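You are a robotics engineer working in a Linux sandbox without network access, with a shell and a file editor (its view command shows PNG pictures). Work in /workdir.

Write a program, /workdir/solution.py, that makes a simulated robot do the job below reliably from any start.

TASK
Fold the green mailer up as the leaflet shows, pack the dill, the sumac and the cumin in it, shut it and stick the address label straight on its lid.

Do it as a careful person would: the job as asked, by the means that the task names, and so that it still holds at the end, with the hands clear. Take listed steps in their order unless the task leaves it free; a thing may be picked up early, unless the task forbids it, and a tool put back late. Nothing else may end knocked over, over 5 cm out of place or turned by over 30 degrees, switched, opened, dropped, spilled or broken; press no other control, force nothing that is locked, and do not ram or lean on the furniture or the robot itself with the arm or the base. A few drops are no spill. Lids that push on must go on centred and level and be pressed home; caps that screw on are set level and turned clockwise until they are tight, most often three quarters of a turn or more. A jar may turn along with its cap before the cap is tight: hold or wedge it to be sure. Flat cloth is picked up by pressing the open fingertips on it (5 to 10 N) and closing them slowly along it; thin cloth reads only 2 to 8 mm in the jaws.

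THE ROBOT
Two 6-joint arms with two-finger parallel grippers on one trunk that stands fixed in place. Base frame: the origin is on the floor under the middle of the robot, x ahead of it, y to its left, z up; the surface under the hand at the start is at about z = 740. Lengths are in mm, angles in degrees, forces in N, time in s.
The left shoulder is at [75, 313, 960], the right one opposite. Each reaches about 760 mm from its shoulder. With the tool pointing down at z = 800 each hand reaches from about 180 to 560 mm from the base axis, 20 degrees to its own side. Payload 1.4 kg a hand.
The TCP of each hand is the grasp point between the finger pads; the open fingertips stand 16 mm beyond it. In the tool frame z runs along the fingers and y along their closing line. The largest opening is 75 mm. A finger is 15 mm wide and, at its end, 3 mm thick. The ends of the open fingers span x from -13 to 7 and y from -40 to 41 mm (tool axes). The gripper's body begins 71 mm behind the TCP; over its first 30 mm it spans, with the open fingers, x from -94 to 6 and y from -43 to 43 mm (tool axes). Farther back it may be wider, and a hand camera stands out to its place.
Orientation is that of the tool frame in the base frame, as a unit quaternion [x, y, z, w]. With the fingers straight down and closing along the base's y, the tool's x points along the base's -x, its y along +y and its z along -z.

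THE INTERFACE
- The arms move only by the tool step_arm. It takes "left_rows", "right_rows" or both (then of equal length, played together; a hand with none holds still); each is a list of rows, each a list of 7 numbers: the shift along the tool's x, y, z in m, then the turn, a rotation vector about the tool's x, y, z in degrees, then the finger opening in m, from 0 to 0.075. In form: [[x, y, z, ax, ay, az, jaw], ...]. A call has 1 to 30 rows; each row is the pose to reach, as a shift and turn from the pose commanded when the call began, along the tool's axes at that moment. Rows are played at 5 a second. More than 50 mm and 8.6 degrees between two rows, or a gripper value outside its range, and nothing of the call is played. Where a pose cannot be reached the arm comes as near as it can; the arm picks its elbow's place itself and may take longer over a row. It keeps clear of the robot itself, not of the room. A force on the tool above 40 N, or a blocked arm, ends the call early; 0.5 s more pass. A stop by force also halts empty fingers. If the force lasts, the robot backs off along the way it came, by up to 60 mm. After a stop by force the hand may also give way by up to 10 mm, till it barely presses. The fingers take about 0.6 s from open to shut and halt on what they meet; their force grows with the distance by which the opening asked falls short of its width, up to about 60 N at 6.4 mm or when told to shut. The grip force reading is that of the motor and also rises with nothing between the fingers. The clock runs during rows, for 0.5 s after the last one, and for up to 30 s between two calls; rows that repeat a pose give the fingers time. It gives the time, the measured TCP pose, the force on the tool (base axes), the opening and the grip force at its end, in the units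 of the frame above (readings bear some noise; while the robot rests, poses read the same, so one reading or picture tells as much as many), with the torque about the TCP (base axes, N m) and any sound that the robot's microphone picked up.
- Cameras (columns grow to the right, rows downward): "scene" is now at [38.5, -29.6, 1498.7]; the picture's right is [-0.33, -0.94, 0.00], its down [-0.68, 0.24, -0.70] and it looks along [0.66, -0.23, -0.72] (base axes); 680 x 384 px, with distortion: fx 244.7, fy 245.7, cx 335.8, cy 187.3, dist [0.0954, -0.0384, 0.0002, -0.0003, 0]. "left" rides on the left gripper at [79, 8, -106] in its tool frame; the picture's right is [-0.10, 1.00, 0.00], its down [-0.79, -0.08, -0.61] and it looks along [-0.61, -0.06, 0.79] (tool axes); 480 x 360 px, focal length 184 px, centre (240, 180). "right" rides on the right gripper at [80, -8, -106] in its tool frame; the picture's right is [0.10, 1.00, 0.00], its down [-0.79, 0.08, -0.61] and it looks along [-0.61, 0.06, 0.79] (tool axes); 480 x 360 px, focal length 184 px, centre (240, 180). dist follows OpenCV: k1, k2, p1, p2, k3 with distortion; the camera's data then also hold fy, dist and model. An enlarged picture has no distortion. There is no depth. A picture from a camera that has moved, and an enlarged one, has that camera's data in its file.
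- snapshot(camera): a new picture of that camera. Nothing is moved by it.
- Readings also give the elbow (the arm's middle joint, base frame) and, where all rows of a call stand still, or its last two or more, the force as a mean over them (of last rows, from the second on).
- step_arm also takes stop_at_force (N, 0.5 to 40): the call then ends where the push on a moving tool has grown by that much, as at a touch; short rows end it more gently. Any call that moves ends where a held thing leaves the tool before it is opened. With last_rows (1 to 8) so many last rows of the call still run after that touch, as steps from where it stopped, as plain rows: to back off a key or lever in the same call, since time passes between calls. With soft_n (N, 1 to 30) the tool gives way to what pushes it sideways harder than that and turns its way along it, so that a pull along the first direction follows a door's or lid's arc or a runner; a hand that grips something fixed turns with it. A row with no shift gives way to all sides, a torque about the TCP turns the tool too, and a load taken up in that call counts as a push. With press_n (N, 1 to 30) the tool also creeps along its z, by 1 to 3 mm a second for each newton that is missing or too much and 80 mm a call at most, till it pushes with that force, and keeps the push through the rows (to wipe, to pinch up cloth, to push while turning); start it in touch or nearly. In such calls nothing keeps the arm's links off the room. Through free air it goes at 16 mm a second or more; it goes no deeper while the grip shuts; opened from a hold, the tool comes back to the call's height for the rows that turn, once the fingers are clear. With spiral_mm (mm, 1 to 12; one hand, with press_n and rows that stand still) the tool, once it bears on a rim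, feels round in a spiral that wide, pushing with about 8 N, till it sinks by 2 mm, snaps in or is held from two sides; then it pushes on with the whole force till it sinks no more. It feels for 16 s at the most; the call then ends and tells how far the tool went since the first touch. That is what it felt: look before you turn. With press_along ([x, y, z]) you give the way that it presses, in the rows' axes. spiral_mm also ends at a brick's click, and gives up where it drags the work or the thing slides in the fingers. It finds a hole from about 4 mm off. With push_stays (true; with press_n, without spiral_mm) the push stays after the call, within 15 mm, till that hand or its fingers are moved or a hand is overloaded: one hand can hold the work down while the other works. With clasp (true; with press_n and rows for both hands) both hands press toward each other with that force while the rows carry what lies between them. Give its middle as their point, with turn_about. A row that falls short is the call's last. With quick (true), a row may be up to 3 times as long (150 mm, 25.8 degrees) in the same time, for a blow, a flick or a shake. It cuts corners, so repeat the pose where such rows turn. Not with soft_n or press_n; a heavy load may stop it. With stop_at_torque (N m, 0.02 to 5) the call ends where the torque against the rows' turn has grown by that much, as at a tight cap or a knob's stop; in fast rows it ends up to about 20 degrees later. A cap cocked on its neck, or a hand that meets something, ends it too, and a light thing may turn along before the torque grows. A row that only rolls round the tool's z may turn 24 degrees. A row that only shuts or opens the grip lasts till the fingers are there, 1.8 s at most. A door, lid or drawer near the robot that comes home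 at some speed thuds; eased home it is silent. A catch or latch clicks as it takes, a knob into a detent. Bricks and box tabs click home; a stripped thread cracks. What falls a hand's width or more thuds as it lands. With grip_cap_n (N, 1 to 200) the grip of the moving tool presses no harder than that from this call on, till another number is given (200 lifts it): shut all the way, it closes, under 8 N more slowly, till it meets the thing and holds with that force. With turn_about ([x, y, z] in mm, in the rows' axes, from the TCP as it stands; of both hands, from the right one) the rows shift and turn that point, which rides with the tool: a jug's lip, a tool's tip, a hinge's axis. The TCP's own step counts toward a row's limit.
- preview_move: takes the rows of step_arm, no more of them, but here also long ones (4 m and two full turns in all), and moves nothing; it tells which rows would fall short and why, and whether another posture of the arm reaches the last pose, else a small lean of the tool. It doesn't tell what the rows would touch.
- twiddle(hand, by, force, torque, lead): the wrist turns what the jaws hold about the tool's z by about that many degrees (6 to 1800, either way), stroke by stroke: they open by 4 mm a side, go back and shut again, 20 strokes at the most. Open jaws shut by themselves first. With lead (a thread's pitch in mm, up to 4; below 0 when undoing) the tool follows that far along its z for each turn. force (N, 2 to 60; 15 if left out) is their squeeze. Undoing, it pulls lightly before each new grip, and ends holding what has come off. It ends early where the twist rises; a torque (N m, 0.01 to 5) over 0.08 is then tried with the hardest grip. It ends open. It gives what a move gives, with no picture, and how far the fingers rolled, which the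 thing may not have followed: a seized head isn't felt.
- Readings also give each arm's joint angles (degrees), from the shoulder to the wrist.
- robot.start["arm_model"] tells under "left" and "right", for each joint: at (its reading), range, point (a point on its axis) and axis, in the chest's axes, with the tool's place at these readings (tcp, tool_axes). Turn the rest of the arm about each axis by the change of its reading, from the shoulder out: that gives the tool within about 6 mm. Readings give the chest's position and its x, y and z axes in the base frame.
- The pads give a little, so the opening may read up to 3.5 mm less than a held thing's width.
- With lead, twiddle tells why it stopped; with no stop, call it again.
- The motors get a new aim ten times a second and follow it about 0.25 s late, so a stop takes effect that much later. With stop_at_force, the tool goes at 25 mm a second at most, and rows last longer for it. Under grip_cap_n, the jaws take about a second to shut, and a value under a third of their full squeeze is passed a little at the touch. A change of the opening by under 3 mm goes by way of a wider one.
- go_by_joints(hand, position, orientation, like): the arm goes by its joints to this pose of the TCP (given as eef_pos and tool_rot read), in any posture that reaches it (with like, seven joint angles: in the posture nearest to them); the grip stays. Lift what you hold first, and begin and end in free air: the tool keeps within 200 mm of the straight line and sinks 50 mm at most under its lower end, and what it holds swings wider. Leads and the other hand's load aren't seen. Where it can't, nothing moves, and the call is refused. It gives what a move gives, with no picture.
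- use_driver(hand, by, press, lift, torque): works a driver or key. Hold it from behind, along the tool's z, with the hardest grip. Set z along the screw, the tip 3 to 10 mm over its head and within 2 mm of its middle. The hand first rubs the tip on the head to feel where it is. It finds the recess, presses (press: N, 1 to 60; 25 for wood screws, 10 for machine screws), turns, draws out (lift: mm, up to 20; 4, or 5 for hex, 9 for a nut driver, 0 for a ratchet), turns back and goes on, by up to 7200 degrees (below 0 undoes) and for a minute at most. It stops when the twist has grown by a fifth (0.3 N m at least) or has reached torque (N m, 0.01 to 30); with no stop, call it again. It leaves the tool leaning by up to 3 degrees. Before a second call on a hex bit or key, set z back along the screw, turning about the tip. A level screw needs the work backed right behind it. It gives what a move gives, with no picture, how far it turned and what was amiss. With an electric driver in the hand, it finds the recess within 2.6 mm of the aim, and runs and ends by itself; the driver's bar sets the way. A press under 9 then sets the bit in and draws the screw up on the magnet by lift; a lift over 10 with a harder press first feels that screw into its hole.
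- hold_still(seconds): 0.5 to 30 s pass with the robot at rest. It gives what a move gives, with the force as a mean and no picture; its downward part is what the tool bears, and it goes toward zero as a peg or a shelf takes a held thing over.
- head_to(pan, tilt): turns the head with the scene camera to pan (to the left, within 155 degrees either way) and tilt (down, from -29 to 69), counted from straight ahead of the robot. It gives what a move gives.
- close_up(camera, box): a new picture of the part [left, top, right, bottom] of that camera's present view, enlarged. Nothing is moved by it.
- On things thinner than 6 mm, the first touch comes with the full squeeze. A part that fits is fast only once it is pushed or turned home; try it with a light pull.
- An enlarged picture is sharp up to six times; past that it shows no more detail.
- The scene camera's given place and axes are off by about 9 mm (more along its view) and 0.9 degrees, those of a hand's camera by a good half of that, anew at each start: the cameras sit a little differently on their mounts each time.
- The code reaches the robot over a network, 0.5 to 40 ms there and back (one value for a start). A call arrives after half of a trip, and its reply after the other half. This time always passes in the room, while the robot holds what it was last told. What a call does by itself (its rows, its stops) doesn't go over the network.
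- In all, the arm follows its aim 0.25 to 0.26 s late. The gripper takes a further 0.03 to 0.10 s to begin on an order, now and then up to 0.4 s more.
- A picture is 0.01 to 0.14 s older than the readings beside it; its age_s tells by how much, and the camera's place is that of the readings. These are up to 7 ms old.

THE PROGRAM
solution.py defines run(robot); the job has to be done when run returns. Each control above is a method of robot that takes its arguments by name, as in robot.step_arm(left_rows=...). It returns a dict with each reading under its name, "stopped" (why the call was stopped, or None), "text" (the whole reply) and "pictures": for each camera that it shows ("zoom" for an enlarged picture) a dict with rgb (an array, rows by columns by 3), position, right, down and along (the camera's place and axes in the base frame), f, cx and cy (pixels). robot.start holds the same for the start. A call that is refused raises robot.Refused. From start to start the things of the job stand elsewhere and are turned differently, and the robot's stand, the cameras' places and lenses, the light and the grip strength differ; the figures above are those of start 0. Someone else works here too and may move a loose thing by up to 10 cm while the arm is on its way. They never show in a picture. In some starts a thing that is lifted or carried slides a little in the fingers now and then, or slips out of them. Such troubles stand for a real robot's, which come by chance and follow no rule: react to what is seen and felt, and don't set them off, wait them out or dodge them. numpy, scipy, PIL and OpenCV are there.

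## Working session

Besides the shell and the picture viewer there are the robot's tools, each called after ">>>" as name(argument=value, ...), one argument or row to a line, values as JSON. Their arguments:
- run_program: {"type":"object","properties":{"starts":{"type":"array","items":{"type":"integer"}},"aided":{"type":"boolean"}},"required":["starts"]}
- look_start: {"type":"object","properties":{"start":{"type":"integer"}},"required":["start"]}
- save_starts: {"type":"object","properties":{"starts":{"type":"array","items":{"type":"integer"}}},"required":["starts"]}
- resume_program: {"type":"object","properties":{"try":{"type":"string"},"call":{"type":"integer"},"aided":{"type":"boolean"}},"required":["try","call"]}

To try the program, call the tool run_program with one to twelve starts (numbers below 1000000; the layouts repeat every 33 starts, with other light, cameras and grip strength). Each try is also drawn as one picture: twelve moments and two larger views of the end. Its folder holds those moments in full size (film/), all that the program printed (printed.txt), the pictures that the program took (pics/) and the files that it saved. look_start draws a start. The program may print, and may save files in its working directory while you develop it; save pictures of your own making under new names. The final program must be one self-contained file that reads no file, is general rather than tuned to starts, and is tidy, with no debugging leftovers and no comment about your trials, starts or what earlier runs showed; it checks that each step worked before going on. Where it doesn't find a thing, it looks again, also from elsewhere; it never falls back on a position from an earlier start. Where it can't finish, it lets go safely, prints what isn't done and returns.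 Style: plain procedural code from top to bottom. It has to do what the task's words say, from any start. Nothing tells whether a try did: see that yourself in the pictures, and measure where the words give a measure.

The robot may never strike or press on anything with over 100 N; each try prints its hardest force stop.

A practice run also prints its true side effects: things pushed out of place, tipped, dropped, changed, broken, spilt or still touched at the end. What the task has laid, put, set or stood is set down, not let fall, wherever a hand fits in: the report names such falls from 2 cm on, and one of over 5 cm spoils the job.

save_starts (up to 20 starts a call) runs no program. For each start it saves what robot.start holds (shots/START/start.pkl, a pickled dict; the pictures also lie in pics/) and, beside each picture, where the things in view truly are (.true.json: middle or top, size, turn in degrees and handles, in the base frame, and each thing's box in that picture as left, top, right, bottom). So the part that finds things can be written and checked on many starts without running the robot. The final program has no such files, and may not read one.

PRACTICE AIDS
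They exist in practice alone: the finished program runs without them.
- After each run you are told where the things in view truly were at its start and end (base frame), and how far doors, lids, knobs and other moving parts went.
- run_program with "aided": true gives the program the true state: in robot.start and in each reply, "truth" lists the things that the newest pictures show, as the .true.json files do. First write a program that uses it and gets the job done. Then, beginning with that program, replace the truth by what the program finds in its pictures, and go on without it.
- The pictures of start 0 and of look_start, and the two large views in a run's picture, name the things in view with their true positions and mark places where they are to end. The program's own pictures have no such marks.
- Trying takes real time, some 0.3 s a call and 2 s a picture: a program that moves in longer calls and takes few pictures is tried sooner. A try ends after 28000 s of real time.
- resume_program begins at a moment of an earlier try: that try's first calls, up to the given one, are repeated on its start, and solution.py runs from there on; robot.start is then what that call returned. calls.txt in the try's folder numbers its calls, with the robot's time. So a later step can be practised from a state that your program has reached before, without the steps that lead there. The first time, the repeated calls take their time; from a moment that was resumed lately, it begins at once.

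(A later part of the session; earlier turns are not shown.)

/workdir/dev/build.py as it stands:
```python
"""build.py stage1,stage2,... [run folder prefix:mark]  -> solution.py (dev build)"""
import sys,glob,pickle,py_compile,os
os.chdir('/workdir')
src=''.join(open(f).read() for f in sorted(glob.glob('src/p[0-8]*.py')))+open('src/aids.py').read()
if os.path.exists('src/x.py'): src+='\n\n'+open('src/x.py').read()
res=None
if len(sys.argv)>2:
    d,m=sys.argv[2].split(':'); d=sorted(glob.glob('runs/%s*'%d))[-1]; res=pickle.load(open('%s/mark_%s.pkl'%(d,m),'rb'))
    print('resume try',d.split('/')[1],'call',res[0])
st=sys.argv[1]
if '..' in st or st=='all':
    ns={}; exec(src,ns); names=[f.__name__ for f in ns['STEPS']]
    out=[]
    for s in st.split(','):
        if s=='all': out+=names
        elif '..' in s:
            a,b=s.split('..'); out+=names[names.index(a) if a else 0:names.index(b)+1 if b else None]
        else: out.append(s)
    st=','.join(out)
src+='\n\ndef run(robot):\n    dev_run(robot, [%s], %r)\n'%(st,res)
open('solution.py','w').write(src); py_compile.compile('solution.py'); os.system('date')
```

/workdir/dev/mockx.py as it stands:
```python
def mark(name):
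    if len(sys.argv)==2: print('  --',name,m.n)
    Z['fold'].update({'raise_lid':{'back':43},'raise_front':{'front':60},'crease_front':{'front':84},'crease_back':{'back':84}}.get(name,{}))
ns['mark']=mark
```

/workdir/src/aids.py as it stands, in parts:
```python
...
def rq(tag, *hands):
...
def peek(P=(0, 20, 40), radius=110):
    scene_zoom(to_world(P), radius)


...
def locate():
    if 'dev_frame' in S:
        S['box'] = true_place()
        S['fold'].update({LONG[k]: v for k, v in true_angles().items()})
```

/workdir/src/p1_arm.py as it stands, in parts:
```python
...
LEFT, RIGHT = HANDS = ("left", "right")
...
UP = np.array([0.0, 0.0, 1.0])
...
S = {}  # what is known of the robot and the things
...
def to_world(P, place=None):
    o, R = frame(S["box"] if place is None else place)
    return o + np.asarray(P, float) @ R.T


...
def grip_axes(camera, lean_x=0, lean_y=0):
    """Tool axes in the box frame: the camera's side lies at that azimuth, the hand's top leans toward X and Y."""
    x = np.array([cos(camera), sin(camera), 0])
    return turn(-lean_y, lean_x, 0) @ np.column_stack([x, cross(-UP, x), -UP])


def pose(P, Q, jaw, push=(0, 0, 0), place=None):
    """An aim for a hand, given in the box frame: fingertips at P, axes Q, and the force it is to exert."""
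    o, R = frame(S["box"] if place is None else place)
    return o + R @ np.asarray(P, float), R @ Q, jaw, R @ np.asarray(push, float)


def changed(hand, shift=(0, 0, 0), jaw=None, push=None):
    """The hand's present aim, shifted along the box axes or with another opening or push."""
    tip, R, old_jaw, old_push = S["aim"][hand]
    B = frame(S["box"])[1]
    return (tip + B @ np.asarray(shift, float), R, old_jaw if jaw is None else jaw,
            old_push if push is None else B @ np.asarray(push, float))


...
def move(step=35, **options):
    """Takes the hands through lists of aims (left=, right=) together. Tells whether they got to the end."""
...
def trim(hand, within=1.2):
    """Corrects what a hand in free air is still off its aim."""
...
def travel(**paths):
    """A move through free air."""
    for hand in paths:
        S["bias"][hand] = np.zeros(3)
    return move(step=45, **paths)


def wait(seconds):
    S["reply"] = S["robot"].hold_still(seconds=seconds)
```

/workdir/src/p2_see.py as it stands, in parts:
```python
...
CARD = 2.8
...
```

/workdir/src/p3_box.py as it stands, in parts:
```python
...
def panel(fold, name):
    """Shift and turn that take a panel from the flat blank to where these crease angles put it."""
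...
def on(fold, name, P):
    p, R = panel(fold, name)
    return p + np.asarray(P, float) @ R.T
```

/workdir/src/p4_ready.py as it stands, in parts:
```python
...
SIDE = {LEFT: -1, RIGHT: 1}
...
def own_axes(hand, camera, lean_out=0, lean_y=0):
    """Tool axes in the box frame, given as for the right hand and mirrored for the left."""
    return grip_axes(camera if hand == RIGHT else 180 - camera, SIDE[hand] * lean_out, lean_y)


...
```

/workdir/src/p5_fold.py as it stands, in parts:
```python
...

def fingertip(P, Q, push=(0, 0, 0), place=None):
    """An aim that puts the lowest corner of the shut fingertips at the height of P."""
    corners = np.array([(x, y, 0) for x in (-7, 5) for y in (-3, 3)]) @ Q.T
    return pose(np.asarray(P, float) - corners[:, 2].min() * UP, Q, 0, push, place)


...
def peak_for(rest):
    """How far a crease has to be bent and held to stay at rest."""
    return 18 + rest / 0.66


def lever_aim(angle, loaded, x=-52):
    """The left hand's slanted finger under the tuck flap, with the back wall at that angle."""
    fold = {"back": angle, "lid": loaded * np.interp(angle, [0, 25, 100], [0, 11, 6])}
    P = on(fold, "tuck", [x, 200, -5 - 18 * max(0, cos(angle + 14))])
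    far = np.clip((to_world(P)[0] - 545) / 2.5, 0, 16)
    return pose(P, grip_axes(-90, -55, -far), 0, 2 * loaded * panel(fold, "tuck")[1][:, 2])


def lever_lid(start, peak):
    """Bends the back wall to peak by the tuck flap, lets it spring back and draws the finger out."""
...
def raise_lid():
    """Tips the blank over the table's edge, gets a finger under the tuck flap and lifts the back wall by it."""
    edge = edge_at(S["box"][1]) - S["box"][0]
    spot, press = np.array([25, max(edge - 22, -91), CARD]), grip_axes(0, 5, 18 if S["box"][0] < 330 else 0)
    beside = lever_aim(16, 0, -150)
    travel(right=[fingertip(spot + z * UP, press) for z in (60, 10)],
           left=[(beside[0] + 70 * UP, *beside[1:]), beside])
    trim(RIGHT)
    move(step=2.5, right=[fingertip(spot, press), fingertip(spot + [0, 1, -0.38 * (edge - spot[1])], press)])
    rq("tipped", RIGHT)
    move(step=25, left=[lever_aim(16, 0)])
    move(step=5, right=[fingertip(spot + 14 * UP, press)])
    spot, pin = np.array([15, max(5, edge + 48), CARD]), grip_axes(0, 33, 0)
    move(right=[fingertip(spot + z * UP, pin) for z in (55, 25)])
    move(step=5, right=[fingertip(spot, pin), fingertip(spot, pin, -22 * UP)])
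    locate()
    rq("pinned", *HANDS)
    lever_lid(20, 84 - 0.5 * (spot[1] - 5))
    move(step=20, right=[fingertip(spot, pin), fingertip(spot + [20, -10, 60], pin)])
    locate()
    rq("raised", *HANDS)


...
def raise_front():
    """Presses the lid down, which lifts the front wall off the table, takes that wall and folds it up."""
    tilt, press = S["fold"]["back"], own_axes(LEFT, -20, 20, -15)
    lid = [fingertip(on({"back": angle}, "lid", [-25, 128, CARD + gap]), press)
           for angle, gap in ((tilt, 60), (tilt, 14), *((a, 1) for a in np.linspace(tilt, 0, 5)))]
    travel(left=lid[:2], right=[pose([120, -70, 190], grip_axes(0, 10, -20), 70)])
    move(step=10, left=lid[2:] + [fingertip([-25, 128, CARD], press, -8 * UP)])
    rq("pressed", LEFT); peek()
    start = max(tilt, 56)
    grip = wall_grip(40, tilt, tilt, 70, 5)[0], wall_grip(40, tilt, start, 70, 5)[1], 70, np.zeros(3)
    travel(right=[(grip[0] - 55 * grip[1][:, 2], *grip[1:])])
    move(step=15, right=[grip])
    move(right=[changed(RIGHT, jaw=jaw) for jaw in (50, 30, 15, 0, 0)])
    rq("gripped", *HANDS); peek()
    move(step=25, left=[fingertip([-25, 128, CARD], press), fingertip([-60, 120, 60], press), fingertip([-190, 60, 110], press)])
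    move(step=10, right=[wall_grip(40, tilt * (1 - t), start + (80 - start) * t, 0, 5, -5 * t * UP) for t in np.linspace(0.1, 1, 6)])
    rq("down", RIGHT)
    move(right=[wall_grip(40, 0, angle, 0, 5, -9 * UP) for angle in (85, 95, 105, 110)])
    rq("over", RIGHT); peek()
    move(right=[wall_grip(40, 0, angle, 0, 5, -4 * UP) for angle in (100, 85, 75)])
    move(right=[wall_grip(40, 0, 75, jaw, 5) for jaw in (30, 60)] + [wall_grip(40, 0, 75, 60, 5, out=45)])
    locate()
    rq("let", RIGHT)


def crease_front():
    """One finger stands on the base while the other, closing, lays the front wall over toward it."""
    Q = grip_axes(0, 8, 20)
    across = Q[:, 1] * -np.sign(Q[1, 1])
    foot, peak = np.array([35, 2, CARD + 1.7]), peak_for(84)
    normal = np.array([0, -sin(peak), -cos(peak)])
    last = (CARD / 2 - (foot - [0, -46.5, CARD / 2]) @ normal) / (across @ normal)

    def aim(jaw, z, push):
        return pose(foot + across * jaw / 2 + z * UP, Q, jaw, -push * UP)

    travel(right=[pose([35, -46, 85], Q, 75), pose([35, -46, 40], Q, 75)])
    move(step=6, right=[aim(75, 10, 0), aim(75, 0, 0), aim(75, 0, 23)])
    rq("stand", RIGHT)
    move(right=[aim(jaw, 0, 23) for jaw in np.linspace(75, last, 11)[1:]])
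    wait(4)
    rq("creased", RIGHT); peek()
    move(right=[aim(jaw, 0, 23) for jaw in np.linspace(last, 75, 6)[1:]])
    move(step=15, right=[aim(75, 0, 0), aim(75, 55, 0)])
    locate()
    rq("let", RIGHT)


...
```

```bash
cd /workdir && python3 - <<'E'
s=open('src/p5_fold.py').read()
a=s.index('def crease_front'); 
s=s[:a]+'''def touching(P, normal, Q, push=0):
    """An aim that brings the shut fingertips against a panel at its point P and pushes along the normal."""
    corners = np.array([(x, y, 0) for x in (-7, 5) for y in (-3, 3)]) @ Q.T
    return pose(P - (corners @ normal).max() * normal, Q, 0, push * normal)


def crease_front():
    """The left hand pins the base while the right lays the front wall far over it."""
    spot, pin, Q = np.array([-35, 16, CARD]), own_axes(LEFT, -90, 30, -8), own_axes(RIGHT, 0, 30, -8)

    def aim(angle, push, gap=0):
        fold = {"front": angle}
        return touching(on(fold, "front", [30, -85, -gap]), panel(fold, "front")[1][:, 2], Q, push)

    start, peak = S["fold"]["front"], peak_for(UPRIGHT)
    behind = aim(start, 0, 22)
    travel(left=[fingertip(spot + z * UP, pin) for z in (90, 14)], right=[(behind[0] + 70 * UP, *behind[1:]), behind])
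    move(step=5, left=[fingertip(spot, pin), fingertip(spot, pin, -24 * UP)])
    rq("pinned", *HANDS)
    move(step=10, right=[aim(a, np.interp(a, [start, 110], [0, 5.5])) for a in np.linspace(start, peak, 10)])
    wait(4)
    rq("creased", *HANDS); peek()
    move(step=15, right=[aim(a, 0) for a in np.linspace(peak, 80, 5)] + [aim(80, 0, 10)])
    move(step=25, left=[fingertip(spot + d, pin) for d in ([0, 0, 0], [0, 0, 65], [-150, -20, 110])],
         right=[changed(RIGHT, d) for d in ([0, 0, 0], [20, 0, 70], [120, 20, 90])])
    locate()
    rq("let", *HANDS)


def crease_back():
    """The right hand holds the right flap down while the left lays the lid far over the base."""
    Q, start = grip_axes(-90), S["fold"]["back"] - 10
    beside = lever_aim(start, 0, -150)
    travel(right=[pose([182, 15, z], Q, 34) for z in (110, 16)], left=[(beside[0] + 30 * UP, *beside[1:]), beside])
    move(step=6, right=[pose([182, 15, CARD], Q, 34), pose([182, 15, CARD], Q, 34, -24 * UP)])
    move(step=25, left=[lever_aim(start, 0)])
    rq("held", *HANDS)
    lever_lid(start + 5, peak_for(UPRIGHT))
    move(step=25, right=[pose(P, Q, 34) for P in ([182, 15, CARD], [185, 0, 60], [185, -40, 110])])
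    locate()
    rq("let", *HANDS); peek()


def front_grip(hand, jaw, x=55, z=26, push=0):
    """A hand astride the upright front wall."""
    return pose([SIDE[hand] * x, -46.5, z], own_axes(hand, 0, 20, -2), jaw, -push * UP)


def hold_front(hand, x=55):
    """Takes the front wall and presses the mailer on the table with it."""
    travel(**{hand: [front_grip(hand, 45, x + 25, 100), front_grip(hand, 45, x + 12, 62)]})
    move(step=15, **{hand: [front_grip(hand, 45, x)]})
    trim(hand)
    move(**{hand: [front_grip(hand, jaw, x) for jaw in (25, 10, 0, 0)] + [front_grip(hand, 0, x, push=14)]})
    locate()
    rq("hold", hand)


def let_go(hand):
    move(**{hand: [changed(hand, push=(0, 0, 0))] + [changed(hand, jaw=jaw, push=(0, 0, 0)) for jaw in (20, 40, 40)]})
    move(step=25, **{hand: [changed(hand, [SIDE[hand] * x, 0, z]) for x, z in ((15, 50), (80, 80))]})


# How the pushing hand is held (camera, lean outward, lean to the lid) as an ear turns from -10 to 150 degrees.
EAR_TOOL = {"back": [(-90, 36, 8), (-80, 40, 0), (-55, 40, -15), (-25, 38, -20), (0, 33, -20), (0, 24, -20)],
            "front": [(10, 22, -18), (10, 28, -15), (0, 32, -14), (0, 36, -8), (0, 38, 0), (0, 38, 0)]}


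def ear_aim(hand, wall, angle, push=0, gap=0):
    name = f"{hand} {wall} ear"
    fold = {wall: S["fold"][wall], name: angle}
    tool = [np.interp(angle, np.linspace(-10, 150, 6), column) for column in np.transpose(EAR_TOOL[wall])]
    P = on(fold, name, [SIDE[hand] * 120, 60 if wall == "back" else -60, -gap])
    return touching(P, panel(fold, name)[1][:, 2], own_axes(hand, *tool), push)


def fold_ear(hand, wall):
    start, peak = S["fold"].get(f"{hand} {wall} ear", 0), peak_for(80)
    behind = ear_aim(hand, wall, start, gap=20)
    out = to_world([SIDE[hand], 0, 0]) - to_world([0, 0, 0])
    travel(**{hand: [(behind[0] + 45 * out + z * UP, *behind[1:]) for z in (80, 10)] + [behind]})
    trim(hand)
    rq("behind", hand)
    move(step=10, **{hand: [ear_aim(hand, wall, a, 2.5) for a in np.linspace(start, 80, 6)]})
    rq("half", hand); peek()
    move(step=10, **{hand: [ear_aim(hand, wall, a, 2.5) for a in np.linspace(80, peak, 5)[1:]]})
    wait(3)
    rq("peak", *HANDS); peek()
    move(step=20, **{hand: [ear_aim(hand, wall, a) for a in np.linspace(peak, 70, 4)]})
    move(step=30, **{hand: [changed(hand, [SIDE[hand] * x, 0, z]) for x, z in ((30, 10), (70, 80))]})
    locate()
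    rq("let", hand)


def other(hand):
    return LEFT if hand == RIGHT else RIGHT


def fold_ears(hand):
    hold_front(other(hand))
    for wall in ("back", "front"):
        fold_ear(hand, wall)
    let_go(other(hand))
    locate()


def right_ears():
    fold_ears(RIGHT)


def left_ears():
    fold_ears(LEFT)


STEPS = [wake_up, survey, calibrate_arms, square_blank, raise_lid, move_back, raise_front, crease_front, crease_back,
         right_ears, left_ears]
'''
s=s.replace('''    rq("over", RIGHT); peek()
''','''    wait(3)
    rq("over", RIGHT); peek()
''').replace("lever_lid(20, 84 - 0.5 * (spot[1] - 5))","lever_lid(20, 76 - 0.4 * (spot[1] - 5))")
s=s.replace("def fingertip(P, Q","UPRIGHT = 87  # the angle at which the front and back walls are to stay\n\n\ndef fingertip(P, Q")
open('src/p5_fold.py','w').write(s)
E
python3 dev/build.py all && python3 dev/mock2.py 27
```

```text
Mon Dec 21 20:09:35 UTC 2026
START 27
  -- wake_up 1
  -- survey 1
  -- calibrate_arms 27
  -- square_blank 31
  -- raise_lid 40
  -- move_back 44
  -- raise_front 54
  -- crease_front 59
call 63 left body 9 camc row 24
  -- crease_back 65
call 71 arms 6 wrist wrist row 8
call 72 arms 7 wrist wrist row 0
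  -- right_ears 80
call 86 arms 7 wrist wrist row 8
call 87 arms 8 wrist wrist row 0
  -- left_ears 95
calls 95 clock 248
```

>>> run_program(
  starts=[27,9],
  aided=true,
)

```text
start 27: the program ran to its end; ended at 281 s after 154 calls; force stops 0; side effects: none; picture: runs/033_start27/film.png
truly, at the start (base frame, mm): green mailer middle [412.0, 40.0, 741.0], turned -95.0 degrees; dill middle [583.0, 469.0, 759.0], turned 109.0 degrees; green mailer inside top [416.0, 40.0, 743.0], turned -95.0 degrees; sumac middle [503.0, 441.0, 759.0], turned 109.0 degrees; cumin middle [422.0, 414.0, 759.0], turned 109.0 degrees; address label middle [474.0, -328.0, 815.0], turned -94.0 degrees; label feeder middle [521.0, -331.0, 777.0], turned -94.0 degrees; green mailer right inner wall middle [397.0, -138.0, 741.0], turned to 0.0 degrees (shut 90.0, open 0.0); green mailer right wall top middle [399.0, -109.0, 741.0], turned to -0.0 degrees (shut 90.0, open 0.0); white parcel board middle [503.0, 441.0, 744.0], turned 109.0 degrees; green mailer right outer wall middle [402.0, -79.0, 741.0], turned to -0.0 degrees (shut 90.0, open 0.0); green mailer right front ear middle [332.0, -63.0, 741.0], turned to -0.0 degrees (shut 90.0, open 0.0); green mailer right back ear middle [474.0, -75.0, 741.0], turned to 0.0 degrees (shut 90.0, open 0.0)
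truly, at the end (base frame, mm): green mailer middle [370.0, 33.0, 741.0], turned -90.0 degrees; green mailer inside top [374.0, 33.0, 743.0], turned -90.0 degrees; green mailer right front ear middle [337.0, -57.0, 770.0], turned to 89.1 degrees (shut 90.0, open 0.0); green mailer right lid wing middle [417.0, -66.0, 838.0], turned to 23.1 degrees (shut 90.0, open 0.0); green mailer left front ear middle [338.0, 123.0, 770.0], turned to 89.8 degrees (shut 90.0, open 0.0); green mailer left inner wall middle [371.0, 212.0, 742.0], turned to 0.1 degrees (shut 90.0, open 0.0); green mailer left wall top middle [371.0, 183.0, 742.0], turned to 0.7 degrees (shut 90.0, open 0.0); green mailer left lid wing middle [419.0, 133.0, 838.0], turned to 19.9 degrees (shut 90.0, open 0.0); green mailer right back ear middle [410.0, -73.0, 768.0], turned to 34.9 degrees (shut 90.0, open 0.0); green mailer right outer wall middle [369.0, -87.0, 742.0], turned to 0.6 degrees (shut 90.0, open 0.0); green mailer right wall top middle [369.0, -117.0, 742.0], turned to 0.2 degrees (shut 90.0, open 0.0); green mailer left outer wall middle [370.0, 153.0, 742.0], turned to 0.1 degrees (shut 90.0, open 0.0); green mailer right inner wall middle [369.0, -146.0, 743.0], turned to 0.4 degrees (shut 90.0, open 0.0); green mailer left back ear middle [412.0, 140.0, 768.0], turned to 30.1 degrees (shut 90.0, open 0.0); green mailer front wall middle [318.0, 33.0, 767.0], turned to 77.7 degrees (shut 90.0, open 0.0); green mailer lid middle [425.0, 33.0, 838.0], turned to 14.5 degrees (shut 90.0, open 0.0)
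truly, parts that move: green mailer right inner wall turns from 90 (shut) to 0 (open) degrees: 0 at the start, 0 to 0.4 on the way, 0.4 at the end; green mailer right wall top turns from 90 (shut) to 0 (open) degrees: -0 at the start, -0.4 to 0.6 on the way, 0.2 at the end; green mailer right outer wall turns from 90 (shut) to 0 (open) degrees: -0 at the start, -0.1 to 1.2 on the way, 0.6 at the end; green mailer right front ear turns from 90 (shut) to 0 (open) degrees: -0 at the start, -0.5 to 156.5 on the way, 89.1 at the end; green mailer right back ear turns from 90 (shut) to 0 (open) degrees: 0 at the start, -5.1 to 65.2 on the way, 34.9 at the end; green mailer left inner wall turns from 90 (shut) to 0 (open) degrees: -0 at the start, -0 to 0.1 on the way, 0.1 at the end; green mailer left wall top turns from 90 (shut) to 0 (open) degrees: -0 at the start, -0 to 0.7 on the way, 0.7 at the end; green mailer left front ear turns from 90 (shut) to 0 (open) degrees: -0 at the start, -0.5 to 157 on the way, 89.8 at the end

start 9: the program ran to its end; ended at 248 s after 149 calls; force stops 1, the hardest at 40 N; side effects: parcel right roll is still touched; parcel right inner is still touched; picture: runs/033_start9/film.png
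truly, at the start (base frame, mm): green mailer middle [484.0, -56.0, 741.0], turned -73.0 degrees; dill middle [530.0, 229.0, 759.0], turned -35.0 degrees; green mailer inside top [488.0, -54.0, 743.0], turned -73.0 degrees; sumac middle [579.0, 298.0, 759.0], turned -35.0 degrees; cumin middle [627.0, 368.0, 759.0], turned -35.0 degrees; address label middle [537.0, -377.0, 815.0], turned -69.0 degrees; green mailer front wall middle [415.0, -78.0, 741.0], turned to 0.0 degrees (shut 90.0, open 0.0); green mailer left front ear middle [383.0, 28.0, 741.0], turned to -0.0 degrees (shut 90.0, open 0.0); green mailer right front ear middle [449.0, -182.0, 741.0], turned to -0.0 degrees (shut 90.0, open 0.0); green mailer left outer wall middle [448.0, 59.0, 741.0], turned to -0.0 degrees (shut 90.0, open 0.0); green mailer right outer wall middle [520.0, -170.0, 741.0], turned to -0.0 degrees (shut 90.0, open 0.0); green mailer left wall top middle [439.0, 87.0, 741.0], turned to -0.0 degrees (shut 90.0, open 0.0); green mailer left inner wall middle [431.0, 115.0, 741.0], turned to -0.0 degrees (shut 90.0, open 0.0); green mailer back wall middle [554.0, -34.0, 741.0], turned to -0.0 degrees (shut 90.0, open 0.0); green mailer right inner wall middle [538.0, -226.0, 741.0], turned to 0.0 degrees (shut 90.0, open 0.0); green mailer left back ear middle [520.0, 71.0, 741.0], turned to 0.0 degrees (shut 90.0, open 0.0)
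truly, at the end (base frame, mm): green mailer middle [196.0, -210.0, 88.0], turned 153.0 degrees; dill middle [530.0, 229.0, 759.0], turned -35.0 degrees; green mailer inside top [198.0, -206.0, 87.0], turned 153.0 degrees; sumac middle [579.0, 298.0, 759.0], turned -35.0 degrees; cumin middle [627.0, 368.0, 759.0], turned -35.0 degrees; address label middle [537.0, -377.0, 815.0], turned -69.0 degrees; label feeder middle [581.0, -360.0, 777.0], turned -69.0 degrees
truly, parts that move: green mailer front wall turns from 90 (shut) to 0 (open) degrees: 0 at the start, 0 to 124.7 on the way, 72 at the end; green mailer left front ear turns from 90 (shut) to 0 (open) degrees: -0 at the start, -0 to 0.1 on the way, 0.1 at the end; green mailer right front ear turns from 90 (shut) to 0 (open) degrees: -0 at the start, -0 to 0.3 on the way, 0.3 at the end; green mailer left outer wall turns from 90 (shut) to 0 (open) degrees: -0 at the start, -0.2 to 0.6 on the way, -0.2 at the end; green mailer right outer wall turns from 90 (shut) to 0 (open) degrees: -0 at the start, -0.1 to 2.9 on the way, 2.9 at the end; green mailer left wall top turns from 90 (shut) to 0 (open) degrees: -0 at the start, -0 to 0.5 on the way, 0.5 at the end; green mailer left inner wall turns from 90 (shut) to 0 (open) degrees: -0 at the start, -0 to -0 on the way, -0 at the end; green mailer back wall turns from 90 (shut) to 0 (open) degrees: -0 at the start, -0.2 to 59.4 on the way, 25.7 at the end
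```

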